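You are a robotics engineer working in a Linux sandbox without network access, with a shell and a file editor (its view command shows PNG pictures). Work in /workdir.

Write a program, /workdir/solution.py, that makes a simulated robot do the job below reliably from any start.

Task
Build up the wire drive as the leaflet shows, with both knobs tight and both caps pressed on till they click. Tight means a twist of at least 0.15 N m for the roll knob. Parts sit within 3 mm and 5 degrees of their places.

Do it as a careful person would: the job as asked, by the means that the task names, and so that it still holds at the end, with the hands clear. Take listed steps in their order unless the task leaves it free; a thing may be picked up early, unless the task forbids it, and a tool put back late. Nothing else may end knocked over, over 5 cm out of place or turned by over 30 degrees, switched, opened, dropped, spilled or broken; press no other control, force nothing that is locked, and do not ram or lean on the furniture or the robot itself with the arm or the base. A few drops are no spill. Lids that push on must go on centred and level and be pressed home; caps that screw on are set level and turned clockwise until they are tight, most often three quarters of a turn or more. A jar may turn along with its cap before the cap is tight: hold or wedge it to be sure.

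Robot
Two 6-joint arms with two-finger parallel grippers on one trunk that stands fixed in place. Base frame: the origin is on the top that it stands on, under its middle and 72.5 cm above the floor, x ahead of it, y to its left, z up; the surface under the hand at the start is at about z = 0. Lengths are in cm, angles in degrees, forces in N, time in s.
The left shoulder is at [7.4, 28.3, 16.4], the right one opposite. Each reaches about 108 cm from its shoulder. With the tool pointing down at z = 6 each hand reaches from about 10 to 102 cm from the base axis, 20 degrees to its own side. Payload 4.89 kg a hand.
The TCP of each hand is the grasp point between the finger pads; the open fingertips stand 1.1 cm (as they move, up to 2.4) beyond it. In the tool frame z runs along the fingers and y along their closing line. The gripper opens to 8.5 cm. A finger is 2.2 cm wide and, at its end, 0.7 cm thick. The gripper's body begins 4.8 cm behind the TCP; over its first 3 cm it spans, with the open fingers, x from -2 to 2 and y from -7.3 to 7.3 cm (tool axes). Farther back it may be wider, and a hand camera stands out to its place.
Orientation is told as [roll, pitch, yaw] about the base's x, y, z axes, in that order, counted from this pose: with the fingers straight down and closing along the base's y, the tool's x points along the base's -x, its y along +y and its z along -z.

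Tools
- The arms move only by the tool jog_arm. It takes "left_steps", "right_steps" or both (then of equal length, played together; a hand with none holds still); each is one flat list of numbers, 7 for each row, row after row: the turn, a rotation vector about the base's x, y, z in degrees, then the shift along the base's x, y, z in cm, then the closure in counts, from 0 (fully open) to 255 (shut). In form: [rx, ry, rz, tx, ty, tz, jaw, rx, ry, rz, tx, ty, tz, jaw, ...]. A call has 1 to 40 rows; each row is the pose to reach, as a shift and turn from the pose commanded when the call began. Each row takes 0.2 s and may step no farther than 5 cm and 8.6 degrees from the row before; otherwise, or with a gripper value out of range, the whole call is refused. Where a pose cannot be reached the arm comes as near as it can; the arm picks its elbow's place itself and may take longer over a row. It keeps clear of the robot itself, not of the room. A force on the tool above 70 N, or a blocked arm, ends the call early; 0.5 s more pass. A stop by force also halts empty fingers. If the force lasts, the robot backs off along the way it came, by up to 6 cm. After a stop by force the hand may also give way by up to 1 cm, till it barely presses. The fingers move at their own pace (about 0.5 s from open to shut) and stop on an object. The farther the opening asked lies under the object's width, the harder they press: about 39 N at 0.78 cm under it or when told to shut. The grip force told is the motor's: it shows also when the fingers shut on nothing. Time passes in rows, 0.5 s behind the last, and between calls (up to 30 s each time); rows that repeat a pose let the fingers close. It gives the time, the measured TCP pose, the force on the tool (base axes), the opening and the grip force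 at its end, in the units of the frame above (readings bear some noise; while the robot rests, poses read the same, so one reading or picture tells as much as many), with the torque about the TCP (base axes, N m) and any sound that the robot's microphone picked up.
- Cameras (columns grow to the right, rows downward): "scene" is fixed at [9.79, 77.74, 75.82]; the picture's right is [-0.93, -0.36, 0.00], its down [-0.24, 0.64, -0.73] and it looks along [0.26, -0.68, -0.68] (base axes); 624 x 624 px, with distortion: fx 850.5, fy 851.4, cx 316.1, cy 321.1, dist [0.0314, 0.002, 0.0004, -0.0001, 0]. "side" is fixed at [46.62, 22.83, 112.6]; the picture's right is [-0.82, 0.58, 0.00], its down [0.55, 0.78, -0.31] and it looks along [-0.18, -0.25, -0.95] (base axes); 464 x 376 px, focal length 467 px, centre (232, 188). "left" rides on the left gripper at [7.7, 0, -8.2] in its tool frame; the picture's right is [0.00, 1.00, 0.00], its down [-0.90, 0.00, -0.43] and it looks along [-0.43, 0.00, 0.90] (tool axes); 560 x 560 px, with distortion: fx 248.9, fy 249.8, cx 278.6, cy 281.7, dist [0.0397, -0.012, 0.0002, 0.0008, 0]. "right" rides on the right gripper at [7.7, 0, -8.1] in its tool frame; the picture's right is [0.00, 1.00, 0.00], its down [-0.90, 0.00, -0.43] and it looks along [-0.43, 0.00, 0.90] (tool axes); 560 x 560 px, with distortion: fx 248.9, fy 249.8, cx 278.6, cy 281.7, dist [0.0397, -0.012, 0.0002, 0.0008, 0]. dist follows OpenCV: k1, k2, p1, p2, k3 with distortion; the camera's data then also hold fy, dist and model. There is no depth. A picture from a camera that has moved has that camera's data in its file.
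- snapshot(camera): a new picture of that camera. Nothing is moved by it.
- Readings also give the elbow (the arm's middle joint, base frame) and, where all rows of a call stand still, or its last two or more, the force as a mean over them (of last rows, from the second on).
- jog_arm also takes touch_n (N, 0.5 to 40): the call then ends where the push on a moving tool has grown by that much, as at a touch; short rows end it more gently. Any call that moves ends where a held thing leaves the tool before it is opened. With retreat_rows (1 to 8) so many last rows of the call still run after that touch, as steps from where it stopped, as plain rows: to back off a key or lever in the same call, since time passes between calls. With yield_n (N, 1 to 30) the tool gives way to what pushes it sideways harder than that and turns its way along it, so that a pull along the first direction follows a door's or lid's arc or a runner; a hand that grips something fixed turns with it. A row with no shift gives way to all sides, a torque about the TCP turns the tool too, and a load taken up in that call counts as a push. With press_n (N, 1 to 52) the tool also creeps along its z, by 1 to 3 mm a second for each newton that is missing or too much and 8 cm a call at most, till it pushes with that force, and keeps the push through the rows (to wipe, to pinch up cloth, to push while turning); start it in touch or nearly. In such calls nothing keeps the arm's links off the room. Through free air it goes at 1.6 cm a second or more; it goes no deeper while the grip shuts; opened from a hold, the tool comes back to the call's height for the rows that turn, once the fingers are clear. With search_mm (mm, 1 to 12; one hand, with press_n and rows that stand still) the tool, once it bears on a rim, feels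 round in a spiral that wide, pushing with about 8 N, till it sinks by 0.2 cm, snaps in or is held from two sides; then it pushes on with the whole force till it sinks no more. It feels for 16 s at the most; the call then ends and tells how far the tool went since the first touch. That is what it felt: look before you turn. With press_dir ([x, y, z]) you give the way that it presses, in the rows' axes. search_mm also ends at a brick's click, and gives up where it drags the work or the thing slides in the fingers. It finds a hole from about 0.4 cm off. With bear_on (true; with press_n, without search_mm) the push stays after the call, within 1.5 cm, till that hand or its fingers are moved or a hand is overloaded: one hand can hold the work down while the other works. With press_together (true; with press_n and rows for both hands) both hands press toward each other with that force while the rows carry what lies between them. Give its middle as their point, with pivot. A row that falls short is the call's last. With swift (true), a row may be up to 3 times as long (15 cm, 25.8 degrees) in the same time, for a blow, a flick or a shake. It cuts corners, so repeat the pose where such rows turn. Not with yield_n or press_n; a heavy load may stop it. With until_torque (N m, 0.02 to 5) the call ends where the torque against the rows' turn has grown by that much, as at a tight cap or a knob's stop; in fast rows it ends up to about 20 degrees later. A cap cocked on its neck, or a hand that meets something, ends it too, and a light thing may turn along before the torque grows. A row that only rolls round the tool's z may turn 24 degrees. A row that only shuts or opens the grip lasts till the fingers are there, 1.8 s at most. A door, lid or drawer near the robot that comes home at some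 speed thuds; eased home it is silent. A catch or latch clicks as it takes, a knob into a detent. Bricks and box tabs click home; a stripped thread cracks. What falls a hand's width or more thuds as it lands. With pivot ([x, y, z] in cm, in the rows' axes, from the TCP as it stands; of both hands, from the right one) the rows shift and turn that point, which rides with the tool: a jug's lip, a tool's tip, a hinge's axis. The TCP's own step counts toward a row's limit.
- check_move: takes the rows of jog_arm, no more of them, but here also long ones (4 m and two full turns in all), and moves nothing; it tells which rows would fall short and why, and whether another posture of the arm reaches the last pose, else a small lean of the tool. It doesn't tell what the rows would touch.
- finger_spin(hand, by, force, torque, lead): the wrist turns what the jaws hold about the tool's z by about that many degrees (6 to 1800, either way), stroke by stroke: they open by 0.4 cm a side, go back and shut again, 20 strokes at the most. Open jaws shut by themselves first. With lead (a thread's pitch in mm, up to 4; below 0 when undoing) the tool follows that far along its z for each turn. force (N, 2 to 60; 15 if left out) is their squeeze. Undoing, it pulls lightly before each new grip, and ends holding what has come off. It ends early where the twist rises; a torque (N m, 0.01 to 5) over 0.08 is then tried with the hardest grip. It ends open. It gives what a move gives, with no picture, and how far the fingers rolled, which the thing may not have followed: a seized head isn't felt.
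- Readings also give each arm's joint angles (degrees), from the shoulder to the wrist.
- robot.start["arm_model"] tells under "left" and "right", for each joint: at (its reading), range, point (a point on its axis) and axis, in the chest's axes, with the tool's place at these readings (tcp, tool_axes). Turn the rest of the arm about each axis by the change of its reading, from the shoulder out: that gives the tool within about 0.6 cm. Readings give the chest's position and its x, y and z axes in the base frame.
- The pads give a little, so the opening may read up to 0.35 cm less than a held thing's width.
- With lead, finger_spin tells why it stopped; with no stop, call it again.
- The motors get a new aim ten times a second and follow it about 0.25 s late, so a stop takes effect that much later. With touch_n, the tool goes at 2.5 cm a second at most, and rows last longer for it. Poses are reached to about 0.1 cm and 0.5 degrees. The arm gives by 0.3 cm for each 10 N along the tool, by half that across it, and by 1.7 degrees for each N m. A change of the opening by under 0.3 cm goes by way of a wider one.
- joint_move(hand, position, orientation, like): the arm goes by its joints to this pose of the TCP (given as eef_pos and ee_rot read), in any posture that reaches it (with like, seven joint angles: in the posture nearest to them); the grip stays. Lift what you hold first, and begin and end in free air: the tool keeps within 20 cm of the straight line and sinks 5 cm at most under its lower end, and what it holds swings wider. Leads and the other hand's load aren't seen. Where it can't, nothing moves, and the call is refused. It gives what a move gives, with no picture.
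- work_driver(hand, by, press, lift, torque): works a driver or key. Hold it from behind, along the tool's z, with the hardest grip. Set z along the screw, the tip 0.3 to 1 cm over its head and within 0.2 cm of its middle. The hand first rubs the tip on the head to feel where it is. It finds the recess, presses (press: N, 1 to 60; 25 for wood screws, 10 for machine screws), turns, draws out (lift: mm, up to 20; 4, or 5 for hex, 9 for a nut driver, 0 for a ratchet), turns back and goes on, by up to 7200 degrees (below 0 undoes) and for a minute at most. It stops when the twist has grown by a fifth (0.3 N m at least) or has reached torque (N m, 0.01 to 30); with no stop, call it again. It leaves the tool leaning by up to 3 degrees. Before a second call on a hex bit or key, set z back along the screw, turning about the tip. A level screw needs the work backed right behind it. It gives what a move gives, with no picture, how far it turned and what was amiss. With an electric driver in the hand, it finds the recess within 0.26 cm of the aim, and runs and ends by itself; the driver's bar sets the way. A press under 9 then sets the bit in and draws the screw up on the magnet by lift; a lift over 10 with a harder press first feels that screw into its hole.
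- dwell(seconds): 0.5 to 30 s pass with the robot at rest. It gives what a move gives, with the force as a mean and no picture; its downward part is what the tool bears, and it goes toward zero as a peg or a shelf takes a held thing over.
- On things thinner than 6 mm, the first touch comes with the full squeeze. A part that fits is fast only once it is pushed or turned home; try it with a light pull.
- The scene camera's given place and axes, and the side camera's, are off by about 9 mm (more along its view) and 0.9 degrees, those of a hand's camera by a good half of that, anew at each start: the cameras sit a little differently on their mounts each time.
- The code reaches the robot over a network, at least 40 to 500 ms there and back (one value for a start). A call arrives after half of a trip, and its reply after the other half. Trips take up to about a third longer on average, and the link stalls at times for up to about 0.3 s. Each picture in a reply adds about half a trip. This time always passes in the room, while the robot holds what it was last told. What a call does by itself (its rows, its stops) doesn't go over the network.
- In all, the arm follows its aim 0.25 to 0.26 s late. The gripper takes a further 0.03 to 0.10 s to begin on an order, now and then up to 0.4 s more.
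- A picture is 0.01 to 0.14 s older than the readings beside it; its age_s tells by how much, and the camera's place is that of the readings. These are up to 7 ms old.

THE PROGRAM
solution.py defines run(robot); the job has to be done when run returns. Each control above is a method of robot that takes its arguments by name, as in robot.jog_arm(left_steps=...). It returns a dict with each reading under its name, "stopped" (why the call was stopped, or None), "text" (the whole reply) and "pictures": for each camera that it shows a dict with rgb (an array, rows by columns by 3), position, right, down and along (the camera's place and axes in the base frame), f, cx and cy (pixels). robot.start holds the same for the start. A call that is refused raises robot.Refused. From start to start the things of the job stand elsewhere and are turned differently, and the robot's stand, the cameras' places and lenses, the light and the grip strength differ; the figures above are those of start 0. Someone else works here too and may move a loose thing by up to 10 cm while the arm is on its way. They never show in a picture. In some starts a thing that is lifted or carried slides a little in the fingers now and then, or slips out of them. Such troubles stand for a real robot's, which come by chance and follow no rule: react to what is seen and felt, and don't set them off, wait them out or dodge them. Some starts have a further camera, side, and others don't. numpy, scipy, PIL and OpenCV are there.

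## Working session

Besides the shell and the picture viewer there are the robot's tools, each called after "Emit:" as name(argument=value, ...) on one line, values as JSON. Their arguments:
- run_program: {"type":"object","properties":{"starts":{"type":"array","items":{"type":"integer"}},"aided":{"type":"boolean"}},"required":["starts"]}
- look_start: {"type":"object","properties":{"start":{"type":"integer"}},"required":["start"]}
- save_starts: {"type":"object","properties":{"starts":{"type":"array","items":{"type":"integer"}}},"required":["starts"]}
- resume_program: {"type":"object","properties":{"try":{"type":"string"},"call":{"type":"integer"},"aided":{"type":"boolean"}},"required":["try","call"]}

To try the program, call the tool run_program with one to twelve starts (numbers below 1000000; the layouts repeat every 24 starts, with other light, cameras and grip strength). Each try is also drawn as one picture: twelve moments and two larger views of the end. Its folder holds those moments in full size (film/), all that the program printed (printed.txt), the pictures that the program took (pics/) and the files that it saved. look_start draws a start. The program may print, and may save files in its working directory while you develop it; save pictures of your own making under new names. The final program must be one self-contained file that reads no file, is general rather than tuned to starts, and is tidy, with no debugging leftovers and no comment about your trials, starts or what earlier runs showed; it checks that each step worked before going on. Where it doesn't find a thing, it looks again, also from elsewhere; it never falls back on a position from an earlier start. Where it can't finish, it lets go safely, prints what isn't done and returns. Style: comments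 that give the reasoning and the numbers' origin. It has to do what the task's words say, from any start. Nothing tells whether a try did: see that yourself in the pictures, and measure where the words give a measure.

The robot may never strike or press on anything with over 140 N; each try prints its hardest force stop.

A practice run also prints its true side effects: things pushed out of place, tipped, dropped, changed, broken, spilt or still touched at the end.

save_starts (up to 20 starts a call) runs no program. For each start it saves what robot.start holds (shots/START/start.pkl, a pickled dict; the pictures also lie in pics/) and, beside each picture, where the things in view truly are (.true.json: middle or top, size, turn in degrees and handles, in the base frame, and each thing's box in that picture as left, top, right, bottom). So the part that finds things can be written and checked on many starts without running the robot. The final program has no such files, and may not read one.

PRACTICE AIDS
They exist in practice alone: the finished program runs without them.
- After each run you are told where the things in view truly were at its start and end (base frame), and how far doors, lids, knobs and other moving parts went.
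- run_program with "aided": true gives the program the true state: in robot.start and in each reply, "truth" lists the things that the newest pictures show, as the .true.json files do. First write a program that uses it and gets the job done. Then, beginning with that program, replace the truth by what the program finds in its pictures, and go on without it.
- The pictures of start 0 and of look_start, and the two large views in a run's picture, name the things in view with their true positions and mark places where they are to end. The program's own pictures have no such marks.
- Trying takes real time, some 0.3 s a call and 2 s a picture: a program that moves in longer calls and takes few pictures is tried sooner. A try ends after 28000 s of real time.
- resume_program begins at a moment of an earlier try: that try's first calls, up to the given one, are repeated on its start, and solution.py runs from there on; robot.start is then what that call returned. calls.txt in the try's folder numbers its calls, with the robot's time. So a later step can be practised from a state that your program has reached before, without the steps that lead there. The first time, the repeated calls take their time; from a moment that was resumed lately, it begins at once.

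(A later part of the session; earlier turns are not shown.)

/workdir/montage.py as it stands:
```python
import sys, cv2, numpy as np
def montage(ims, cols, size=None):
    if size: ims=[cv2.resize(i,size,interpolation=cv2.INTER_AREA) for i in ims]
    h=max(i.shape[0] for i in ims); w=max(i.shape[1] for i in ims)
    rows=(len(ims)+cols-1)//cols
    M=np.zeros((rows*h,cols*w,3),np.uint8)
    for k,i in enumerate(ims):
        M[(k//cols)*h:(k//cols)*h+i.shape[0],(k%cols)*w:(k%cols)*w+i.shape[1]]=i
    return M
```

```bash
cd /workdir; cat $(ls -d runs/* | tail -1)/printed.txt | sed 's/, /,/g; s/  */ /g; s/stopped in row//; s/(left hand)//;s/(right hand)//' | grep -v '^ open' | cut -c1-420
```

```text
guide grip [35.36 25.79 3.31] [35.26,25.72,3.3] [0.1,-0.1,-76.4] F [-0.5,0.3,1.1] [0.0,0.02,-0.02] gap 1.22 38.4 11.4 []
guide seat tcp z 9.3
 down [29.96 7.99 9.3 ] [30.04,8.0,9.3] [-0.2,0.2,-90.1] F [-0.7,-0.1,1.2] [-0.02,0.0,0.03] gap 1.22 38.8 20.4 [' 9 : touch']
FAR [17.5 22.46 4.31] [17.69,22.51,7.23] [0.1,0.0,-32.8] F [0.8,-0.5,-0.1] [-0.01,0.01,-0.03] gap 2.81 0.1 29.1 ["left hand out of reach,approached as far as the arm can: row 3 (row 3: the arm would meet the robot's body; short by 2.8 cm and 0.0 degrees)"]
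FAR [17.5 22.46 3.31] [17.67,22.48,7.1] [0.1,0.0,-32.8] F [0.0,-0.4,0.3] [0.0,0.02,0.0] gap 2.81 0.0 30.2 ["left hand out of reach,approached as far as the arm can: row 2 (row 2: the arm would meet the robot's body; short by 0.4 cm and 0.0 degrees)"]
FAR [17.5 22.46 3.31] [17.67,22.48,7.1] [0.1,0.0,-32.8] F [-0.4,-1.3,0.6] [0.01,0.0,-0.03] gap 0.0 31.3 31.8 []
FAR [17.5 22.46 15.5 ] [17.79,22.16,19.18] [0.1,0.0,-32.8] F [0.2,0.4,-0.6] [-0.01,0.0,-0.01] gap 0.0 31.2 33.9 []
FAR [ 2.996e+01 -1.000e-02 1.550e+01] [30.16,-0.26,19.08] [0.0,0.2,-90.0] F [-0.8,0.0,-0.7] [0.01,0.0,0.0] gap 0.0 31.0 36.5 []
FAR [ 2.996e+01 -1.000e-02 1.410e+01] [30.2,-0.21,17.83] [0.1,0.0,-89.9] F [0.0,-0.2,-0.2] [0.0,-0.01,0.0] gap 0.0 31.5 37.7 []
guide seat tcp z 13.1
FAR [ 2.996e+01 -1.000e-02 1.280e+01] [30.16,-0.09,16.58] [0.1,0.0,-89.9] F [-0.9,-0.3,-1.4] [0.01,0.02,0.01] gap 0.0 31.3 40.6 []
FAR [ 2.996e+01 -1.000e-02 1.280e+01] [30.15,-0.09,16.57] [0.1,0.0,-89.9] F [0.1,0.3,1.1] [-0.01,-0.03,0.04] gap 1.67 0.0 41.9 []
FAR [ 2.996e+01 -1.000e-02 1.550e+01] [30.22,0.02,19.55] [0.1,0.0,-89.9] F [0.3,0.7,0.3] [-0.01,-0.02,0.0] gap 1.67 0.1 43.1 []
FAR [ 2.996e+01 -1.000e-02 1.550e+01] [30.21,0.02,19.54] [0.1,0.0,-89.9] F [0.5,-0.3,-0.3] [-0.02,0.0,-0.03] gap 6.02 0.0 44.4 []
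FAR [37.87 21.07 15.5 ] [38.0,21.13,19.08] [0.2,0.1,-18.4] F [-0.4,-0.4,0.0] [-0.04,-0.01,0.0] gap 3.59 0.1 47.5 []
FAR [37.87 21.07 4.3 ] [37.85,21.1,8.17] [0.2,0.2,-18.5] F [-0.8,0.1,0.1] [-0.02,-0.01,-0.01] gap 3.59 0.0 49.1 []
FAR [37.87 21.07 3.3 ] [37.98,21.02,7.17] [0.2,0.1,-18.5] F [-0.6,-0.7,-0.1] [-0.02,-0.01,0.01] gap 3.59 0.0 50.7 []
FAR [37.87 21.07 3.3 ] [37.98,21.02,7.16] [0.2,0.1,-18.5] F [0.1,-0.2,-0.2] [0.01,-0.02,-0.01] gap 0.0 30.5 52.2 []
FAR [37.87 21.07 15.5 ] [38.07,20.99,19.24] [0.2,0.0,-18.5] F [0.6,-0.2,0.1] [0.02,-0.01,0.0] gap 0.0 30.4 54.2 []
FAR [29.96 -8.01 15.5 ] [30.09,-7.97,19.15] [0.0,0.1,0.1] F [0.6,0.2,0.2] [-0.01,0.0,0.02] gap 0.0 30.8 57.1 []
FAR [29.96 -8.01 14.16] [30.09,-8.0,17.76] [0.0,0.0,0.1] F [0.7,0.4,0.1] [0.0,0.02,-0.01] gap 0.0 30.6 58.3 []
guide2 seat tcp z 13.16
FAR [29.96 -8.01 12.86] [30.19,-7.93,16.62] [0.0,0.0,0.1] F [-0.1,0.2,-0.2] [0.0,0.0,0.02] gap 0.0 30.6 61.2 []
FAR [29.96 -8.01 12.86] [30.18,-7.94,16.62] [0.0,0.0,0.1] F [0.1,1.3,0.3] [0.0,-0.01,-0.03] gap 2.48 0.0 62.5 []
FAR [29.96 -8.01 15.5 ] [30.26,-8.0,19.24] [0.0,0.0,0.1] F [-0.5,0.0,0.3] [0.01,-0.02,0.03] gap 2.48 0.0 63.7 []
FAR [29.96 -8.01 15.5 ] [30.26,-8.0,19.23] [0.0,0.0,0.1] F [-0.5,-0.8,-0.7] [-0.01,0.01,0.01] gap 5.99 0.1 65.0 []
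FAR [26.58 21.82 15.5 ] [26.81,21.77,18.95] [-0.1,-0.1,-45.1] F [0.6,0.2,-1.1] [0.05,-0.03,0.01] gap 4.23 0.1 67.8 []
FAR [26.58 21.82 3.52] [26.77,21.72,7.16] [-0.1,0.2,-45.1] F [-0.6,0.2,0.2] [-0.06,-0.01,-0.01] gap 4.23 0.1 69.5 []
FAR [26.58 21.82 2.52] [26.75,21.72,6.18] [-0.1,0.1,-45.0] F [-0.3,-0.4,0.9] [0.05,0.0,0.0] gap 4.23 0.1 71.0 []
FAR [26.58 21.82 2.52] [26.76,21.72,6.18] [-0.1,0.1,-45.0] F [0.5,0.1,-0.5] [-0.02,-0.01,0.06] gap 0.03 30.7 72.6 []
FAR [26.58 21.82 15.5 ] [26.61,21.9,19.08] [-0.1,0.0,-45.0] F [0.4,0.3,-0.1] [0.01,0.0,-0.01] gap 0.03 30.6 74.6 []
FAR [27.96 3.69 15.5 ] [28.05,3.58,19.1] [0.1,0.2,-90.3] F [0.5,-0.1,0.2] [0.0,-0.03,0.04] gap 0.03 30.1 76.9 []
FAR [27.96 3.69 15.68] [28.07,3.59,19.32] [0.1,-0.1,-90.1] F [-0.1,0.0,0.2] [-0.01,-0.01,0.0] gap 0.03 30.5 78.0 []
spacer seat tcp z 12.18
FAR [27.96 3.69 11.88] [28.01,3.66,15.65] [0.1,-0.1,-90.1] F [0.2,-0.4,0.0] [0.01,-0.01,0.01] gap 0.03 30.4 84.3 []
FAR [27.96 3.69 11.88] [28.01,3.66,15.66] [0.1,-0.1,-90.1] F [-0.1,-0.1,0.2] [0.02,0.0,0.0] gap 3.1 0.0 85.7 []
FAR [27.96 3.69 15.5 ] [27.94,3.54,19.44] [0.1,-0.1,-90.1] F [0.1,-0.7,0.3] [0.05,-0.01,0.02] gap 3.1 0.1 86.8 []
FAR [27.96 3.69 15.5 ] [27.94,3.54,19.44] [0.1,-0.1,-90.1] F [0.7,0.1,0.1] [-0.04,0.04,-0.01] gap 6.01 0.1 88.2 []
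FAR [35. 32. 30.] [35.05,32.11,33.71] [-0.3,-0.1,0.1] F [-0.4,-0.3,0.3] [0.0,0.03,-0.01] gap 6.01 0.0 91.8 []
spacer grip [15.23 0.84 2.52] [15.48,1.03,2.69] [-0.1,0.0,90.1] F [-0.8,0.5,0.3] [0.0,0.0,-0.01] gap 2.51 38.3 99.9 []
FAR [15.23 0.84 15.5 ] [15.46,1.21,15.93] [-0.1,0.1,90.1] F [0.2,-0.5,0.7] [-0.01,-0.01,0.04] gap 2.51 39.3 101.9 []
FAR [27.96 -3.71 15.5 ] [28.38,-3.54,15.87] [-0.1,0.0,90.1] F [-0.5,0.2,-0.1] [-0.03,-0.01,0.0] gap 2.51 38.9 103.8 []
spacer seat tcp z 8.69
 down [27.96 -3.71 8.39] [28.05,-3.53,8.7] [0.1,-0.1,90.1] F [-4.2,2.1,3.0] [0.05,0.06,-0.05] gap 2.51 38.2 111.2 []
arm grip [ 32.31 -25.51 2.56] [32.51,-25.4,2.71] [0.1,-0.1,-4.9] F [-0.7,0.3,-0.5] [0.02,0.03,-0.04] gap 1.8 38.6 124.0 []
arm seat tcp z 8.71
 down [34.04 -6.7 10.3 ] [34.31,-6.58,10.3] [-0.1,-0.3,130.0] F [0.4,-0.7,0.8] [-0.02,0.0,0.01] gap 1.8 38.4 134.8 [' 8 : touch']
 search [34. -6.55 8.69] [34.0,-6.55,8.69] [0.2,-0.2,130.0] F [-0.9,0.6,0.9] [-0.02,-0.03,-0.02] gap 1.8 38.8 139.6 ['the right tool went since the first touch: [-0.3,0.03,-1.61]',' 3 : it sank and bears again,or is held from two sides; the commanded pose is now the measured one']
FAR [10.44 10.55 15.5 ] [10.65,10.37,19.03] [0.0,-0.2,-115.4] F [0.4,-0.4,-0.6] [0.02,0.01,-0.03] gap 3.44 0.1 152.0 []
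FAR [10.44 10.55 3.56] [10.43,10.77,7.07] [-0.2,-0.1,-115.3] F [0.1,-0.8,1.2] [0.04,0.0,-0.03] gap 3.44 0.0 153.6 []
FAR [10.44 10.55 2.56] [10.46,10.62,6.25] [-0.1,-0.2,-115.3] F [-0.7,0.5,0.5] [0.05,-0.01,0.01] gap 3.44 0.1 155.2 []
FAR [10.44 10.55 2.56] [10.46,10.62,6.25] [0.0,-0.2,-115.3] F [0.0,0.1,0.0] [0.0,0.0,-0.05] gap 0.0 30.7 156.7 []
FAR [10.44 10.55 15.5 ] [10.71,10.59,19.18] [0.0,-0.2,-115.3] F [-0.5,-0.3,0.6] [0.0,0.01,0.01] gap 0.0 31.1 158.7 []
FAR [34.04 6.68 15.5 ] [34.19,6.77,19.25] [0.1,-0.1,50.2] F [0.7,-0.6,-0.7] [-0.01,0.01,0.0] gap 0.0 31.3 163.9 []
FAR [34.04 6.68 14.35] [34.15,6.73,18.11] [0.0,-0.1,50.1] F [0.1,-0.2,0.1] [0.0,0.0,-0.01] gap 0.0 31.4 165.1 []
arm seat tcp z 12.25
FAR [34.04 6.68 11.95] [34.14,6.77,15.62] [0.0,-0.1,50.1] F [-0.6,0.2,-0.8] [-0.03,0.01,-0.01] gap 0.0 31.4 169.5 []
FAR [34.04 6.68 11.95] [34.17,6.78,15.61] [0.0,-0.1,50.1] F [0.5,-0.7,-0.3] [0.0,0.01,-0.01] gap 2.28 0.0 170.9 []
FAR [34.04 6.68 15.5 ] [33.95,6.72,19.25] [0.0,-0.1,50.1] F [-0.1,-0.4,-0.4] [-0.01,-0.01,-0.01] gap 2.28 0.1 172.0 []
FAR [34.04 6.68 15.5 ] [33.95,6.72,19.24] [0.0,-0.1,50.1] F [-0.6,0.3,0.0] [0.0,-0.04,-0.02] gap 5.99 0.0 173.3 []
FAR [32.41 17.36 15.5 ] [32.49,17.4,19.15] [-0.1,0.1,1.2] F [-0.2,-0.1,-0.5] [0.02,0.0,0.0] gap 5.61 0.1 176.0 []
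FAR [32.41 17.36 3.49] [32.44,17.5,7.17] [0.0,0.1,1.2] F [0.5,0.7,-0.3] [-0.01,-0.02,-0.01] gap 5.61 0.0 177.8 []
FAR [32.41 17.36 2.49] [32.39,17.37,6.06] [0.0,0.1,1.2] F [-0.3,0.4,-0.9] [-0.02,0.04,-0.02] gap 5.61 0.1 179.3 []
FAR [32.41 17.36 2.49] [32.39,17.37,6.06] [0.0,0.0,1.2] F [0.5,-0.6,0.4] [0.01,-0.03,0.0] gap 0.0 31.3 181.2 []
FAR [32.41 17.36 15.5 ] [32.63,17.5,19.41] [-0.1,0.0,1.3] F [-0.6,0.1,-0.8] [0.01,0.02,0.03] gap 0.0 30.7 183.3 []
FAR [27.96 3.69 15.5 ] [28.26,3.59,19.42] [0.1,-0.3,0.2] F [0.2,-0.6,-0.7] [-0.03,-0.01,0.01] gap 0.0 30.1 185.2 []
FAR [27.96 3.69 15.56] [28.12,3.7,19.39] [-0.2,-0.2,0.3] F [0.0,-0.4,0.5] [-0.02,0.0,0.02] gap 0.0 31.0 186.3 []
drive seat tcp z 12.86
FAR [27.96 3.69 12.56] [27.97,3.84,16.31] [-0.2,-0.2,0.3] F [-0.1,0.1,0.5] [-0.01,0.02,-0.02] gap 0.0 30.9 191.3 []
FAR [27.96 3.69 12.56] [27.97,3.83,16.32] [-0.2,-0.2,-0.1] F [-0.5,0.1,-0.8] [0.01,0.0,0.04] gap 4.53 0.1 192.8 []
FAR [27.96 3.69 15.5 ] [27.98,3.85,19.32] [-0.2,-0.2,-0.1] F [-0.3,0.5,0.4] [-0.03,-0.02,0.0] gap 4.53 0.1 193.9 []
FAR [27.96 3.69 15.5 ] [27.98,3.85,19.33] [-0.2,-0.2,-0.1] F [0.7,0.1,-0.6] [-0.02,0.01,0.0] gap 5.99 0.1 195.3 []
FAR [35. 32. 30.] [34.88,31.96,33.78] [-0.4,-0.2,-0.1] F [-0.1,0.3,-0.5] [0.03,0.06,-0.01] gap 5.99 0.1 198.2 []
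FAR [ 21.86 -25.86 3.49] [21.91,-25.86,8.13] [-0.1,0.1,5.5] F [-0.1,0.6,-0.8] [0.03,0.0,0.04] gap 5.65 0.1 202.0 ["right hand out of reach,approached as far as the arm can: row 3 (row 3: the arm would meet the robot's body; short by 1.6 cm and 0.0 degrees)"]
FAR [ 21.86 -25.86 2.49] [21.91,-25.85,7.97] [-0.1,0.0,5.5] F [-0.4,-0.2,0.1] [0.0,0.0,0.0] gap 5.65 0.0 203.2 ["right hand out of reach,approached as far as the arm can: row 2 (row 2: the arm would meet the robot's body; short by 0.5 cm and 0.0 degrees)"]
FAR [ 21.86 -25.86 2.49] [21.91,-25.85,7.97] [-0.1,0.0,5.5] F [-0.4,0.1,-0.1] [-0.03,-0.01,-0.01] gap 0.0 31.6 204.9 []
FAR [ 21.86 -25.86 15.5 ] [21.92,-25.96,20.72] [0.0,-0.1,5.5] F [0.0,0.1,0.5] [-0.01,0.03,0.0] gap 0.0 31.5 207.0 []
FAR [27.96 -3.71 15.5 ] [28.19,-4.23,21.17] [-0.1,-0.2,0.1] F [-0.3,0.0,-0.1] [0.02,-0.01,-0.01] gap 0.0 31.2 209.4 []
FAR [27.96 -3.71 17.47] [28.14,-4.1,23.0] [0.0,-0.2,0.1] F [-0.6,0.0,0.2] [-0.05,-0.02,0.01] gap 0.0 31.4 210.5 []
drive seat tcp z 14.77
FAR [27.96 -3.71 14.47] [28.2,-3.79,20.01] [0.0,-0.2,0.1] F [0.8,0.3,0.1] [0.01,-0.02,-0.01] gap 0.0 31.5 215.6 []
FAR [27.96 -3.71 14.47] [28.2,-3.79,20.01] [0.0,-0.2,0.1] F [0.0,0.0,0.3] [0.03,0.01,0.0] gap 4.55 0.0 217.1 []
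FAR [27.96 -3.71 15.5 ] [28.16,-3.81,21.0] [0.0,-0.2,0.1] F [-0.8,-0.1,-0.3] [0.03,0.02,0.0] gap 4.55 0.1 218.3 []
FAR [27.96 -3.71 15.5 ] [28.17,-3.81,21.0] [0.0,-0.2,0.1] F [0.1,-0.1,-0.2] [0.03,0.01,0.02] gap 6.04 0.1 219.6 []
FAR [ 27.91 -34.27 15.5 ] [28.16,-34.61,20.83] [0.1,-0.2,0.1] F [-0.8,0.2,0.4] [0.01,0.0,0.01] gap 4.65 0.0 222.5 []
FAR [ 27.91 -34.27 3.59] [28.23,-34.71,9.26] [0.1,-0.1,0.1] F [-0.4,0.4,-0.2] [-0.03,0.02,0.01] gap 4.65 0.0 224.2 []
FAR [ 27.91 -34.27 2.59] [28.03,-34.52,8.22] [0.0,-0.2,0.1] F [-0.1,-0.1,-0.3] [0.0,-0.02,0.0] gap 4.65 0.1 225.8 []
FAR [ 27.91 -34.27 2.59] [28.03,-34.52,8.23] [0.0,-0.2,0.1] F [0.0,-0.4,-0.6] [0.02,0.01,0.0] gap 0.0 31.2 227.6 []
FAR [ 27.91 -34.27 15.5 ] [27.9,-34.4,20.88] [0.0,-0.3,0.1] F [0.6,0.2,-0.6] [0.0,0.02,-0.03] gap 0.0 31.1 229.6 []
FAR [31.54 -3.71 15.5 ] [31.82,-3.85,20.91] [-0.1,-0.5,-15.2] F [-0.1,-0.3,1.0] [0.02,-0.02,-0.01] gap 0.0 31.5 232.2 []
FAR [31.54 -3.71 17.73] [31.83,-3.83,23.16] [0.2,-0.4,-15.1] F [-0.2,0.2,0.2] [0.0,-0.01,0.0] gap 0.0 31.6 233.4 []
press seat tcp z 15.030000000000001
FAR [31.54 -3.71 14.73] [31.64,-3.87,20.3] [0.2,-0.4,-15.1] F [-0.6,-0.2,-0.3] [0.01,0.0,0.0] gap 0.0 31.3 238.5 []
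FAR [31.54 -3.71 14.73] [31.64,-3.88,20.29] [0.2,-0.4,-15.1] F [-0.7,0.7,0.4] [0.03,-0.02,0.03] gap 3.48 0.1 240.0 []
FAR [31.54 -3.71 15.5 ] [31.65,-3.87,21.07] [0.2,-0.4,-15.1] F [-0.4,0.4,0.2] [0.02,-0.01,-0.02] gap 3.48 0.0 241.2 []
FAR [31.54 -3.71 15.5 ] [31.65,-3.87,21.06] [0.2,-0.4,-15.1] F [-0.1,-0.3,0.4] [-0.02,-0.02,0.02] gap 6.01 0.1 242.5 []
FAR [ 35. -32. 30.] [35.26,-32.06,35.07] [0.5,-0.3,-0.3] F [0.3,0.1,0.3] [-0.01,0.0,0.0] gap 6.01 0.1 245.2 []
FAR [40.03 15.55 15.5 ] [40.21,15.55,19.17] [-0.1,-0.1,-0.1] F [0.4,0.4,-0.7] [0.01,0.02,0.01] gap 4.61 0.0 247.4 []
FAR [40.03 15.55 3.59] [40.48,15.54,7.49] [-0.2,-0.1,-0.1] F [0.2,-0.1,-0.2] [0.0,0.01,0.02] gap 4.61 0.0 249.0 []
FAR [40.03 15.55 2.59] [40.23,15.57,6.33] [-0.2,-0.2,-0.1] F [0.8,0.1,-0.3] [0.04,-0.01,-0.04] gap 4.61 0.0 250.5 []
FAR [40.03 15.55 2.59] [40.24,15.57,6.35] [-0.2,-0.2,-0.1] F [0.3,0.6,-0.9] [-0.01,0.0,-0.01] gap 0.0 31.1 252.2 []
FAR [40.03 15.55 15.5 ] [40.07,15.66,19.32] [-0.2,-0.2,-0.1] F [0.0,0.1,0.4] [0.03,-0.01,-0.01] gap 0.0 31.2 254.3 []
FAR [31.54 3.69 15.5 ] [31.47,3.83,19.29] [0.2,-0.4,15.1] F [-0.1,0.7,-0.3] [0.03,-0.01,0.03] gap 0.0 31.5 256.3 []
FAR [31.54 3.69 15.85] [31.48,3.82,19.64] [0.1,-0.3,15.1] F [0.5,0.3,-0.2] [0.0,-0.01,0.0] gap 0.0 31.6 257.4 []
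press seat tcp z 13.149999999999999
FAR [31.54 3.69 12.85] [31.62,3.81,16.56] [0.1,-0.3,15.1] F [0.0,0.4,0.5] [-0.02,-0.02,0.0] gap 0.0 31.0 262.5 []
FAR [31.54 3.69 12.85] [31.62,3.82,16.55] [0.1,-0.3,15.1] F [-0.7,-0.5,-1.0] [-0.01,0.04,-0.02] gap 3.47 0.1 263.8 []
FAR [31.54 3.69 15.5 ] [31.49,3.67,19.14] [0.1,-0.3,15.1] F [-0.7,0.3,-0.4] [-0.01,-0.02,0.03] gap 3.47 0.0 265.0 []
FAR [31.54 3.69 15.5 ] [31.49,3.68,19.13] [0.1,-0.3,15.1] F [0.2,0.2,0.1] [0.02,0.02,0.03] gap 6.0 0.1 266.3 []
FAR [18.46 10.93 15.5 ] [18.43,11.05,19.33] [0.0,-0.2,0.2] F [-0.2,-0.6,0.2] [-0.02,-0.01,-0.02] gap 4.02 0.1 268.4 []
FAR [18.46 10.93 3.93] [18.44,11.16,7.45] [0.1,-0.1,0.2] F [0.0,0.8,-0.3] [0.0,0.03,0.02] gap 4.02 0.0 270.0 []
FAR [18.46 10.93 2.93] [18.49,11.08,6.57] [0.0,-0.1,0.2] F [-0.2,-0.5,0.7] [-0.01,-0.03,-0.01] gap 4.02 0.0 271.6 []
FAR [18.46 10.93 2.93] [18.48,11.08,6.57] [0.0,-0.1,0.2] F [0.3,-0.2,0.0] [0.02,0.0,-0.03] gap 0.0 31.6 273.2 []
FAR [18.46 10.93 15.5 ] [18.47,10.99,19.19] [0.0,-0.1,0.2] F [0.8,0.2,-0.1] [-0.01,-0.01,-0.03] gap 0.0 31.6 275.2 []
FAR [27.96 3.69 15.5 ] [28.02,3.71,19.07] [0.2,0.1,0.2] F [-0.2,0.1,0.4] [0.0,-0.01,-0.01] gap 0.0 31.3 276.9 []
FAR [27.96 3.69 16.07] [27.96,3.73,19.75] [0.0,-0.1,0.2] F [-0.7,0.0,-0.4] [-0.03,0.02,0.0] gap 0.0 31.4 278.1 []
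knob seat tcp z 14.57
FAR [27.96 3.69 14.27] [28.01,3.72,17.89] [0.0,-0.1,0.2] F [0.0,0.4,0.3] [0.03,0.0,0.0] gap 0.0 31.7 281.7 []
FAR [27.96 3.69 14.27] [28.02,3.72,17.9] [0.0,-0.1,0.2] F [0.0,0.0,0.1] [-0.03,0.0,-0.01] gap 0.0 31.5 283.1 []
 spin [27.96 3.69 14.27] [28.02,3.72,17.9] [0.0,-0.1,0.2] F [-0.3,-0.7,0.6] [-0.03,0.02,-0.01] gap 0.0 31.3 285.7 ['fingers rolled: 0.0','strokes: 0','stopped: the jaws are shut,and hold nothing']
 spin [27.96 3.69 14.27] [28.02,3.72,17.9] [0.0,-0.1,0.2] F [-0.7,0.4,-0.1] [-0.01,-0.01,-0.01] gap 0.0 30.8 287.9 ['fingers rolled: 0.0','strokes: 0','stopped: the jaws are shut,and hold nothing']
 spin [27.96 3.69 14.27] [28.02,3.72,17.9] [0.0,-0.1,0.2] F [0.1,0.4,0.9] [0.0,-0.01,0.03] gap 0.0 31.2 290.1 ['fingers rolled: 0.0','strokes: 0','stopped: the jaws are shut,and hold nothing']
FAR [ 14.46 -14.73 15.5 ] [14.48,-14.74,21.02] [0.0,-0.2,30.1] F [-0.4,-0.4,-0.5] [-0.01,-0.01,0.0] gap 3.97 0.0 299.5 []
FAR [ 14.46 -14.73 3.93] [14.56,-15.01,9.44] [0.0,0.0,30.1] F [-0.4,-0.3,0.5] [0.06,0.01,0.0] gap 3.97 0.0 301.2 []
FAR [ 14.46 -14.73 2.93] [14.54,-14.91,8.47] [0.1,-0.1,30.1] F [-1.1,-0.3,0.5] [0.02,0.02,-0.03] gap 3.97 0.2 302.7 []
FAR [ 14.46 -14.73 2.93] [14.54,-14.91,8.47] [0.1,-0.2,30.1] F [0.6,-0.9,0.1] [0.01,0.0,0.01] gap 0.01 31.6 304.4 []
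FAR [ 14.46 -14.73 15.5 ] [14.43,-14.67,20.96] [0.1,-0.2,30.1] F [-0.6,-0.4,-0.6] [0.02,-0.01,0.01] gap 0.01 30.8 306.5 []
FAR [27.96 -3.71 15.5 ] [27.92,-3.93,21.07] [0.0,0.1,0.0] F [0.1,-0.6,0.4] [0.0,0.01,-0.01] gap 0.01 31.1 308.6 []
FAR [27.96 -3.71 17.97] [27.93,-3.8,23.51] [0.2,0.0,0.1] F [-0.3,-0.5,-0.8] [-0.02,0.0,-0.01] gap 0.01 31.2 309.8 []
knob seat tcp z 16.47
FAR [27.96 -3.71 16.17] [27.96,-3.82,21.72] [0.2,0.0,0.1] F [-0.7,0.3,-0.2] [-0.01,-0.03,0.04] gap 0.01 31.4 313.5 []
FAR [27.96 -3.71 16.17] [27.97,-3.82,21.73] [0.2,0.0,0.1] F [0.2,0.7,-0.3] [0.02,-0.03,0.01] gap 0.01 31.7 314.9 []
 spin [27.96 -3.71 16.17] [27.97,-3.82,21.73] [0.2,0.0,0.1] F [0.5,0.4,1.1] [-0.01,-0.02,0.01] gap 0.01 31.4 317.5 ['fingers rolled: 0.0','strokes: 0','stopped: the jaws are shut,and hold nothing']
 spin [27.96 -3.71 16.17] [27.97,-3.82,21.73] [0.2,0.0,0.1] F [0.1,-0.2,-0.2] [-0.06,0.0,-0.01] gap 0.01 31.4 319.7 ['fingers rolled: 0.0','strokes: 0','stopped: the jaws are shut,and hold nothing']
 spin [27.96 -3.71 16.17] [27.97,-3.82,21.73] [0.2,0.0,0.1] F [0.9,1.4,-0.4] [-0.02,-0.03,0.0] gap 0.01 31.6 321.9 ['fingers rolled: 0.0','strokes: 0','stopped: the jaws are shut,and hold nothing']
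cap grip [46.46 -3.93 2.81] [46.46,-3.85,2.82] [0.0,-0.2,89.8] F [0.9,0.2,0.0] [-0.01,-0.04,-0.04] gap 1.77 39.0 334.3 []
cap seat tcp z 10.82
 down [31.54 -3.71 10.52] [31.65,-3.74,10.85] [0.2,-0.2,0.0] F [-1.3,-0.5,7.3] [-0.09,0.0,-0.04] gap 1.77 38.4 344.9 ['heard: snap']
 press10 [31.54 -3.71 10.84] [31.66,-3.73,10.84] [0.2,-0.3,-0.1] F [-2.6,-1.7,10.6] [-0.07,0.05,-0.06] gap 1.77 38.5 346.9 []
 press20 [31.54 -3.71 10.83] [31.67,-3.7,10.83] [0.2,-0.4,-0.2] F [-2.0,-2.6,20.7] [-0.08,0.04,-0.07] gap 1.77 38.7 348.8 []
 press30 [31.54 -3.71 10.64] [31.7,-3.7,10.64] [0.5,-0.4,-0.2] F [-5.9,-1.3,27.5] [-0.08,0.15,-0.11] gap 1.77 38.4 350.7 []
 press40 [31.54 -3.71 9.21] [31.82,-3.67,9.21] [0.3,-0.5,-0.2] F [-1.0,-4.0,27.8] [-0.11,0.04,-0.07] gap 1.73 38.9 352.7 []
FAR [31.54 -3.71 15.5 ] [31.54,-3.63,14.73] [0.1,-0.1,-0.2] F [0.9,-1.1,-0.4] [-0.03,-0.02,0.04] gap 2.34 0.1 355.9 []
FAR [31.54 -3.71 15.5 ] [31.55,-3.63,14.72] [0.1,0.0,-0.2] F [0.2,-0.4,0.4] [-0.02,0.0,0.0] gap 5.99 0.1 357.2 []
FAR [ 35. -32. 30.] [35.06,-31.86,29.2] [0.4,-0.1,-0.2] F [0.7,-0.3,0.5] [-0.02,0.02,0.03] gap 5.99 0.0 363.9 []
cap grip [ 3.44 12.64 2.81] [3.67,12.68,2.95] [-0.2,0.0,-120.0] F [-0.4,-0.6,0.7] [-0.02,0.03,-0.01] gap 1.8 39.5 370.4 []
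cap seat tcp z 10.95
 down [31.54 3.69 10.65] [31.54,3.75,10.59] [0.0,0.1,-0.4] F [0.2,-0.6,-0.6] [0.0,0.03,0.01] gap 1.8 39.0 381.2 []
 press10 [31.54 3.69 8.89] [31.57,3.7,8.89] [0.2,0.1,-0.4] F [-2.9,2.5,10.3] [0.1,0.05,0.0] gap 1.8 38.4 383.1 []
 press20 [31.54 3.69 8.88] [31.59,3.69,8.88] [0.1,0.0,-0.5] F [-5.1,4.2,18.5] [0.11,0.1,0.0] gap 1.77 38.7 385.1 []
 press30 [31.54 3.69 8.74] [31.62,3.71,8.74] [-0.3,-0.4,-0.2] F [-4.4,1.3,27.6] [0.08,0.03,-0.07] gap 1.77 39.0 387.0 []
 press40 [31.54 3.69 8.41] [31.63,3.69,8.41] [-0.1,-0.4,-0.2] F [-4.9,6.7,41.1] [0.2,0.17,-0.06] gap 1.77 38.9 389.0 []
FAR [31.54 3.69 15.5 ] [31.51,3.71,14.01] [-0.3,0.0,-0.2] F [-0.7,0.4,0.2] [0.01,0.01,0.01] gap 2.37 0.1 392.8 []
FAR [31.54 3.69 15.5 ] [31.51,3.71,14.01] [-0.2,0.0,-0.2] F [0.0,-0.3,0.5] [0.0,0.0,0.02] gap 5.97 0.0 394.2 []
FAR [35. 32. 30.] [34.86,31.99,28.47] [-0.5,0.0,-0.2] F [0.0,-0.5,-0.2] [0.03,0.0,0.03] gap 5.97 0.1 397.0 []
FAR [ 52.08 -25.75 15.5 ] [52.17,-25.75,14.38] [0.3,-0.2,102.3] F [0.4,0.5,-0.1] [0.02,-0.01,-0.02] gap 4.02 0.1 400.6 []
FAR [ 52.08 -25.75 4.28] [52.48,-26.14,3.18] [0.3,-0.3,102.2] F [-0.7,-0.3,0.1] [0.03,-0.02,-0.04] gap 4.02 0.1 402.3 []
guard grip [ 52.08 -25.75 2.64] [52.3,-25.82,2.82] [0.0,-0.2,102.2] F [1.2,-0.1,3.0] [0.19,-0.02,-0.08] gap 2.39 38.6 405.5 []
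FAR [ 3.060e+01 -1.000e-02 1.557e+01] [51.94,-25.62,15.57] [0.2,-0.3,102.2] F [0.7,0.2,0.0] [-0.01,-0.02,0.01] gap 0.0 29.9 408.8 [' 1 : the held thing left the tool; the commanded pose is now the measured one']
FAR [ 3.060e+01 -1.000e-02 1.492e+01] [51.96,-25.61,14.98] [0.2,-0.2,102.2] F [-0.4,-0.8,-0.9] [0.02,0.01,0.02] gap 0.0 30.0 409.9 []
guard seat tcp z 13.42
FAR [ 3.060e+01 -1.000e-02 1.312e+01] [51.89,-25.54,13.08] [0.2,-0.2,102.2] F [-0.2,0.2,-0.4] [0.01,-0.01,-0.05] gap 0.0 29.6 413.7 []
FAR [ 3.060e+01 -1.000e-02 1.312e+01] [51.9,-25.55,13.08] [0.2,-0.2,102.2] F [0.3,-0.1,-0.9] [0.04,0.03,0.01] gap 2.9 0.1 415.1 []
FAR [ 3.06e+01 -1.00e-02 1.55e+01] [51.82,-25.68,15.29] [0.2,-0.2,102.2] F [0.0,-0.5,0.2] [0.01,0.02,0.03] gap 2.9 0.1 416.2 []
FAR [ 3.06e+01 -1.00e-02 1.55e+01] [51.82,-25.68,15.28] [0.2,-0.2,102.2] F [0.4,0.3,-0.2] [-0.04,-0.03,-0.01] gap 6.03 0.0 417.7 []
FAR [ 35. -32. 30.] [56.19,-57.78,29.87] [0.2,-0.4,102.2] F [0.5,0.8,-1.0] [-0.03,0.02,0.02] gap 6.03 0.1 420.6 []
```

```bash
cd /workdir; python3 -c "
import cv2,pickle
from montage import *
L=pickle.load(open('runs/007_start0/log.pkl','rb'))
print([(i,l['tag']) for i,l in enumerate(L) if l['tag'].endswith('over')])
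ims=[]
for i in (0,2,3,4, 22,23,24,25, 27,28,29,69, 70,71,77,78,79,80):
    l=L[i]; im=l['pic']['rgb'][200:440,160:400,::-1][::-1,::-1]; im=cv2.resize(im,None,fx=1.25,fy=1.25,interpolation=cv2.INTER_CUBIC); cv2.putText(im,l['tag']+str(i),(5,290),0,.6,(0,255,255),2); ims.append(im)
cv2.imwrite('v/a.png',montage(ims,6))
"
```

```text
[(3, 'guide over'), (8, 'guide over'), (13, 'guide2 over'), (18, 'spacer over'), (23, 'spacer over'), (28, 'arm over'), (33, 'arm over'), (38, 'drive over'), (43, 'drive over'), (48, 'press over'), (53, 'press over'), (58, 'knob over'), (64, 'knob over'), (70, 'cap over'), (75, 'cap over'), (80, 'guard over')]
```

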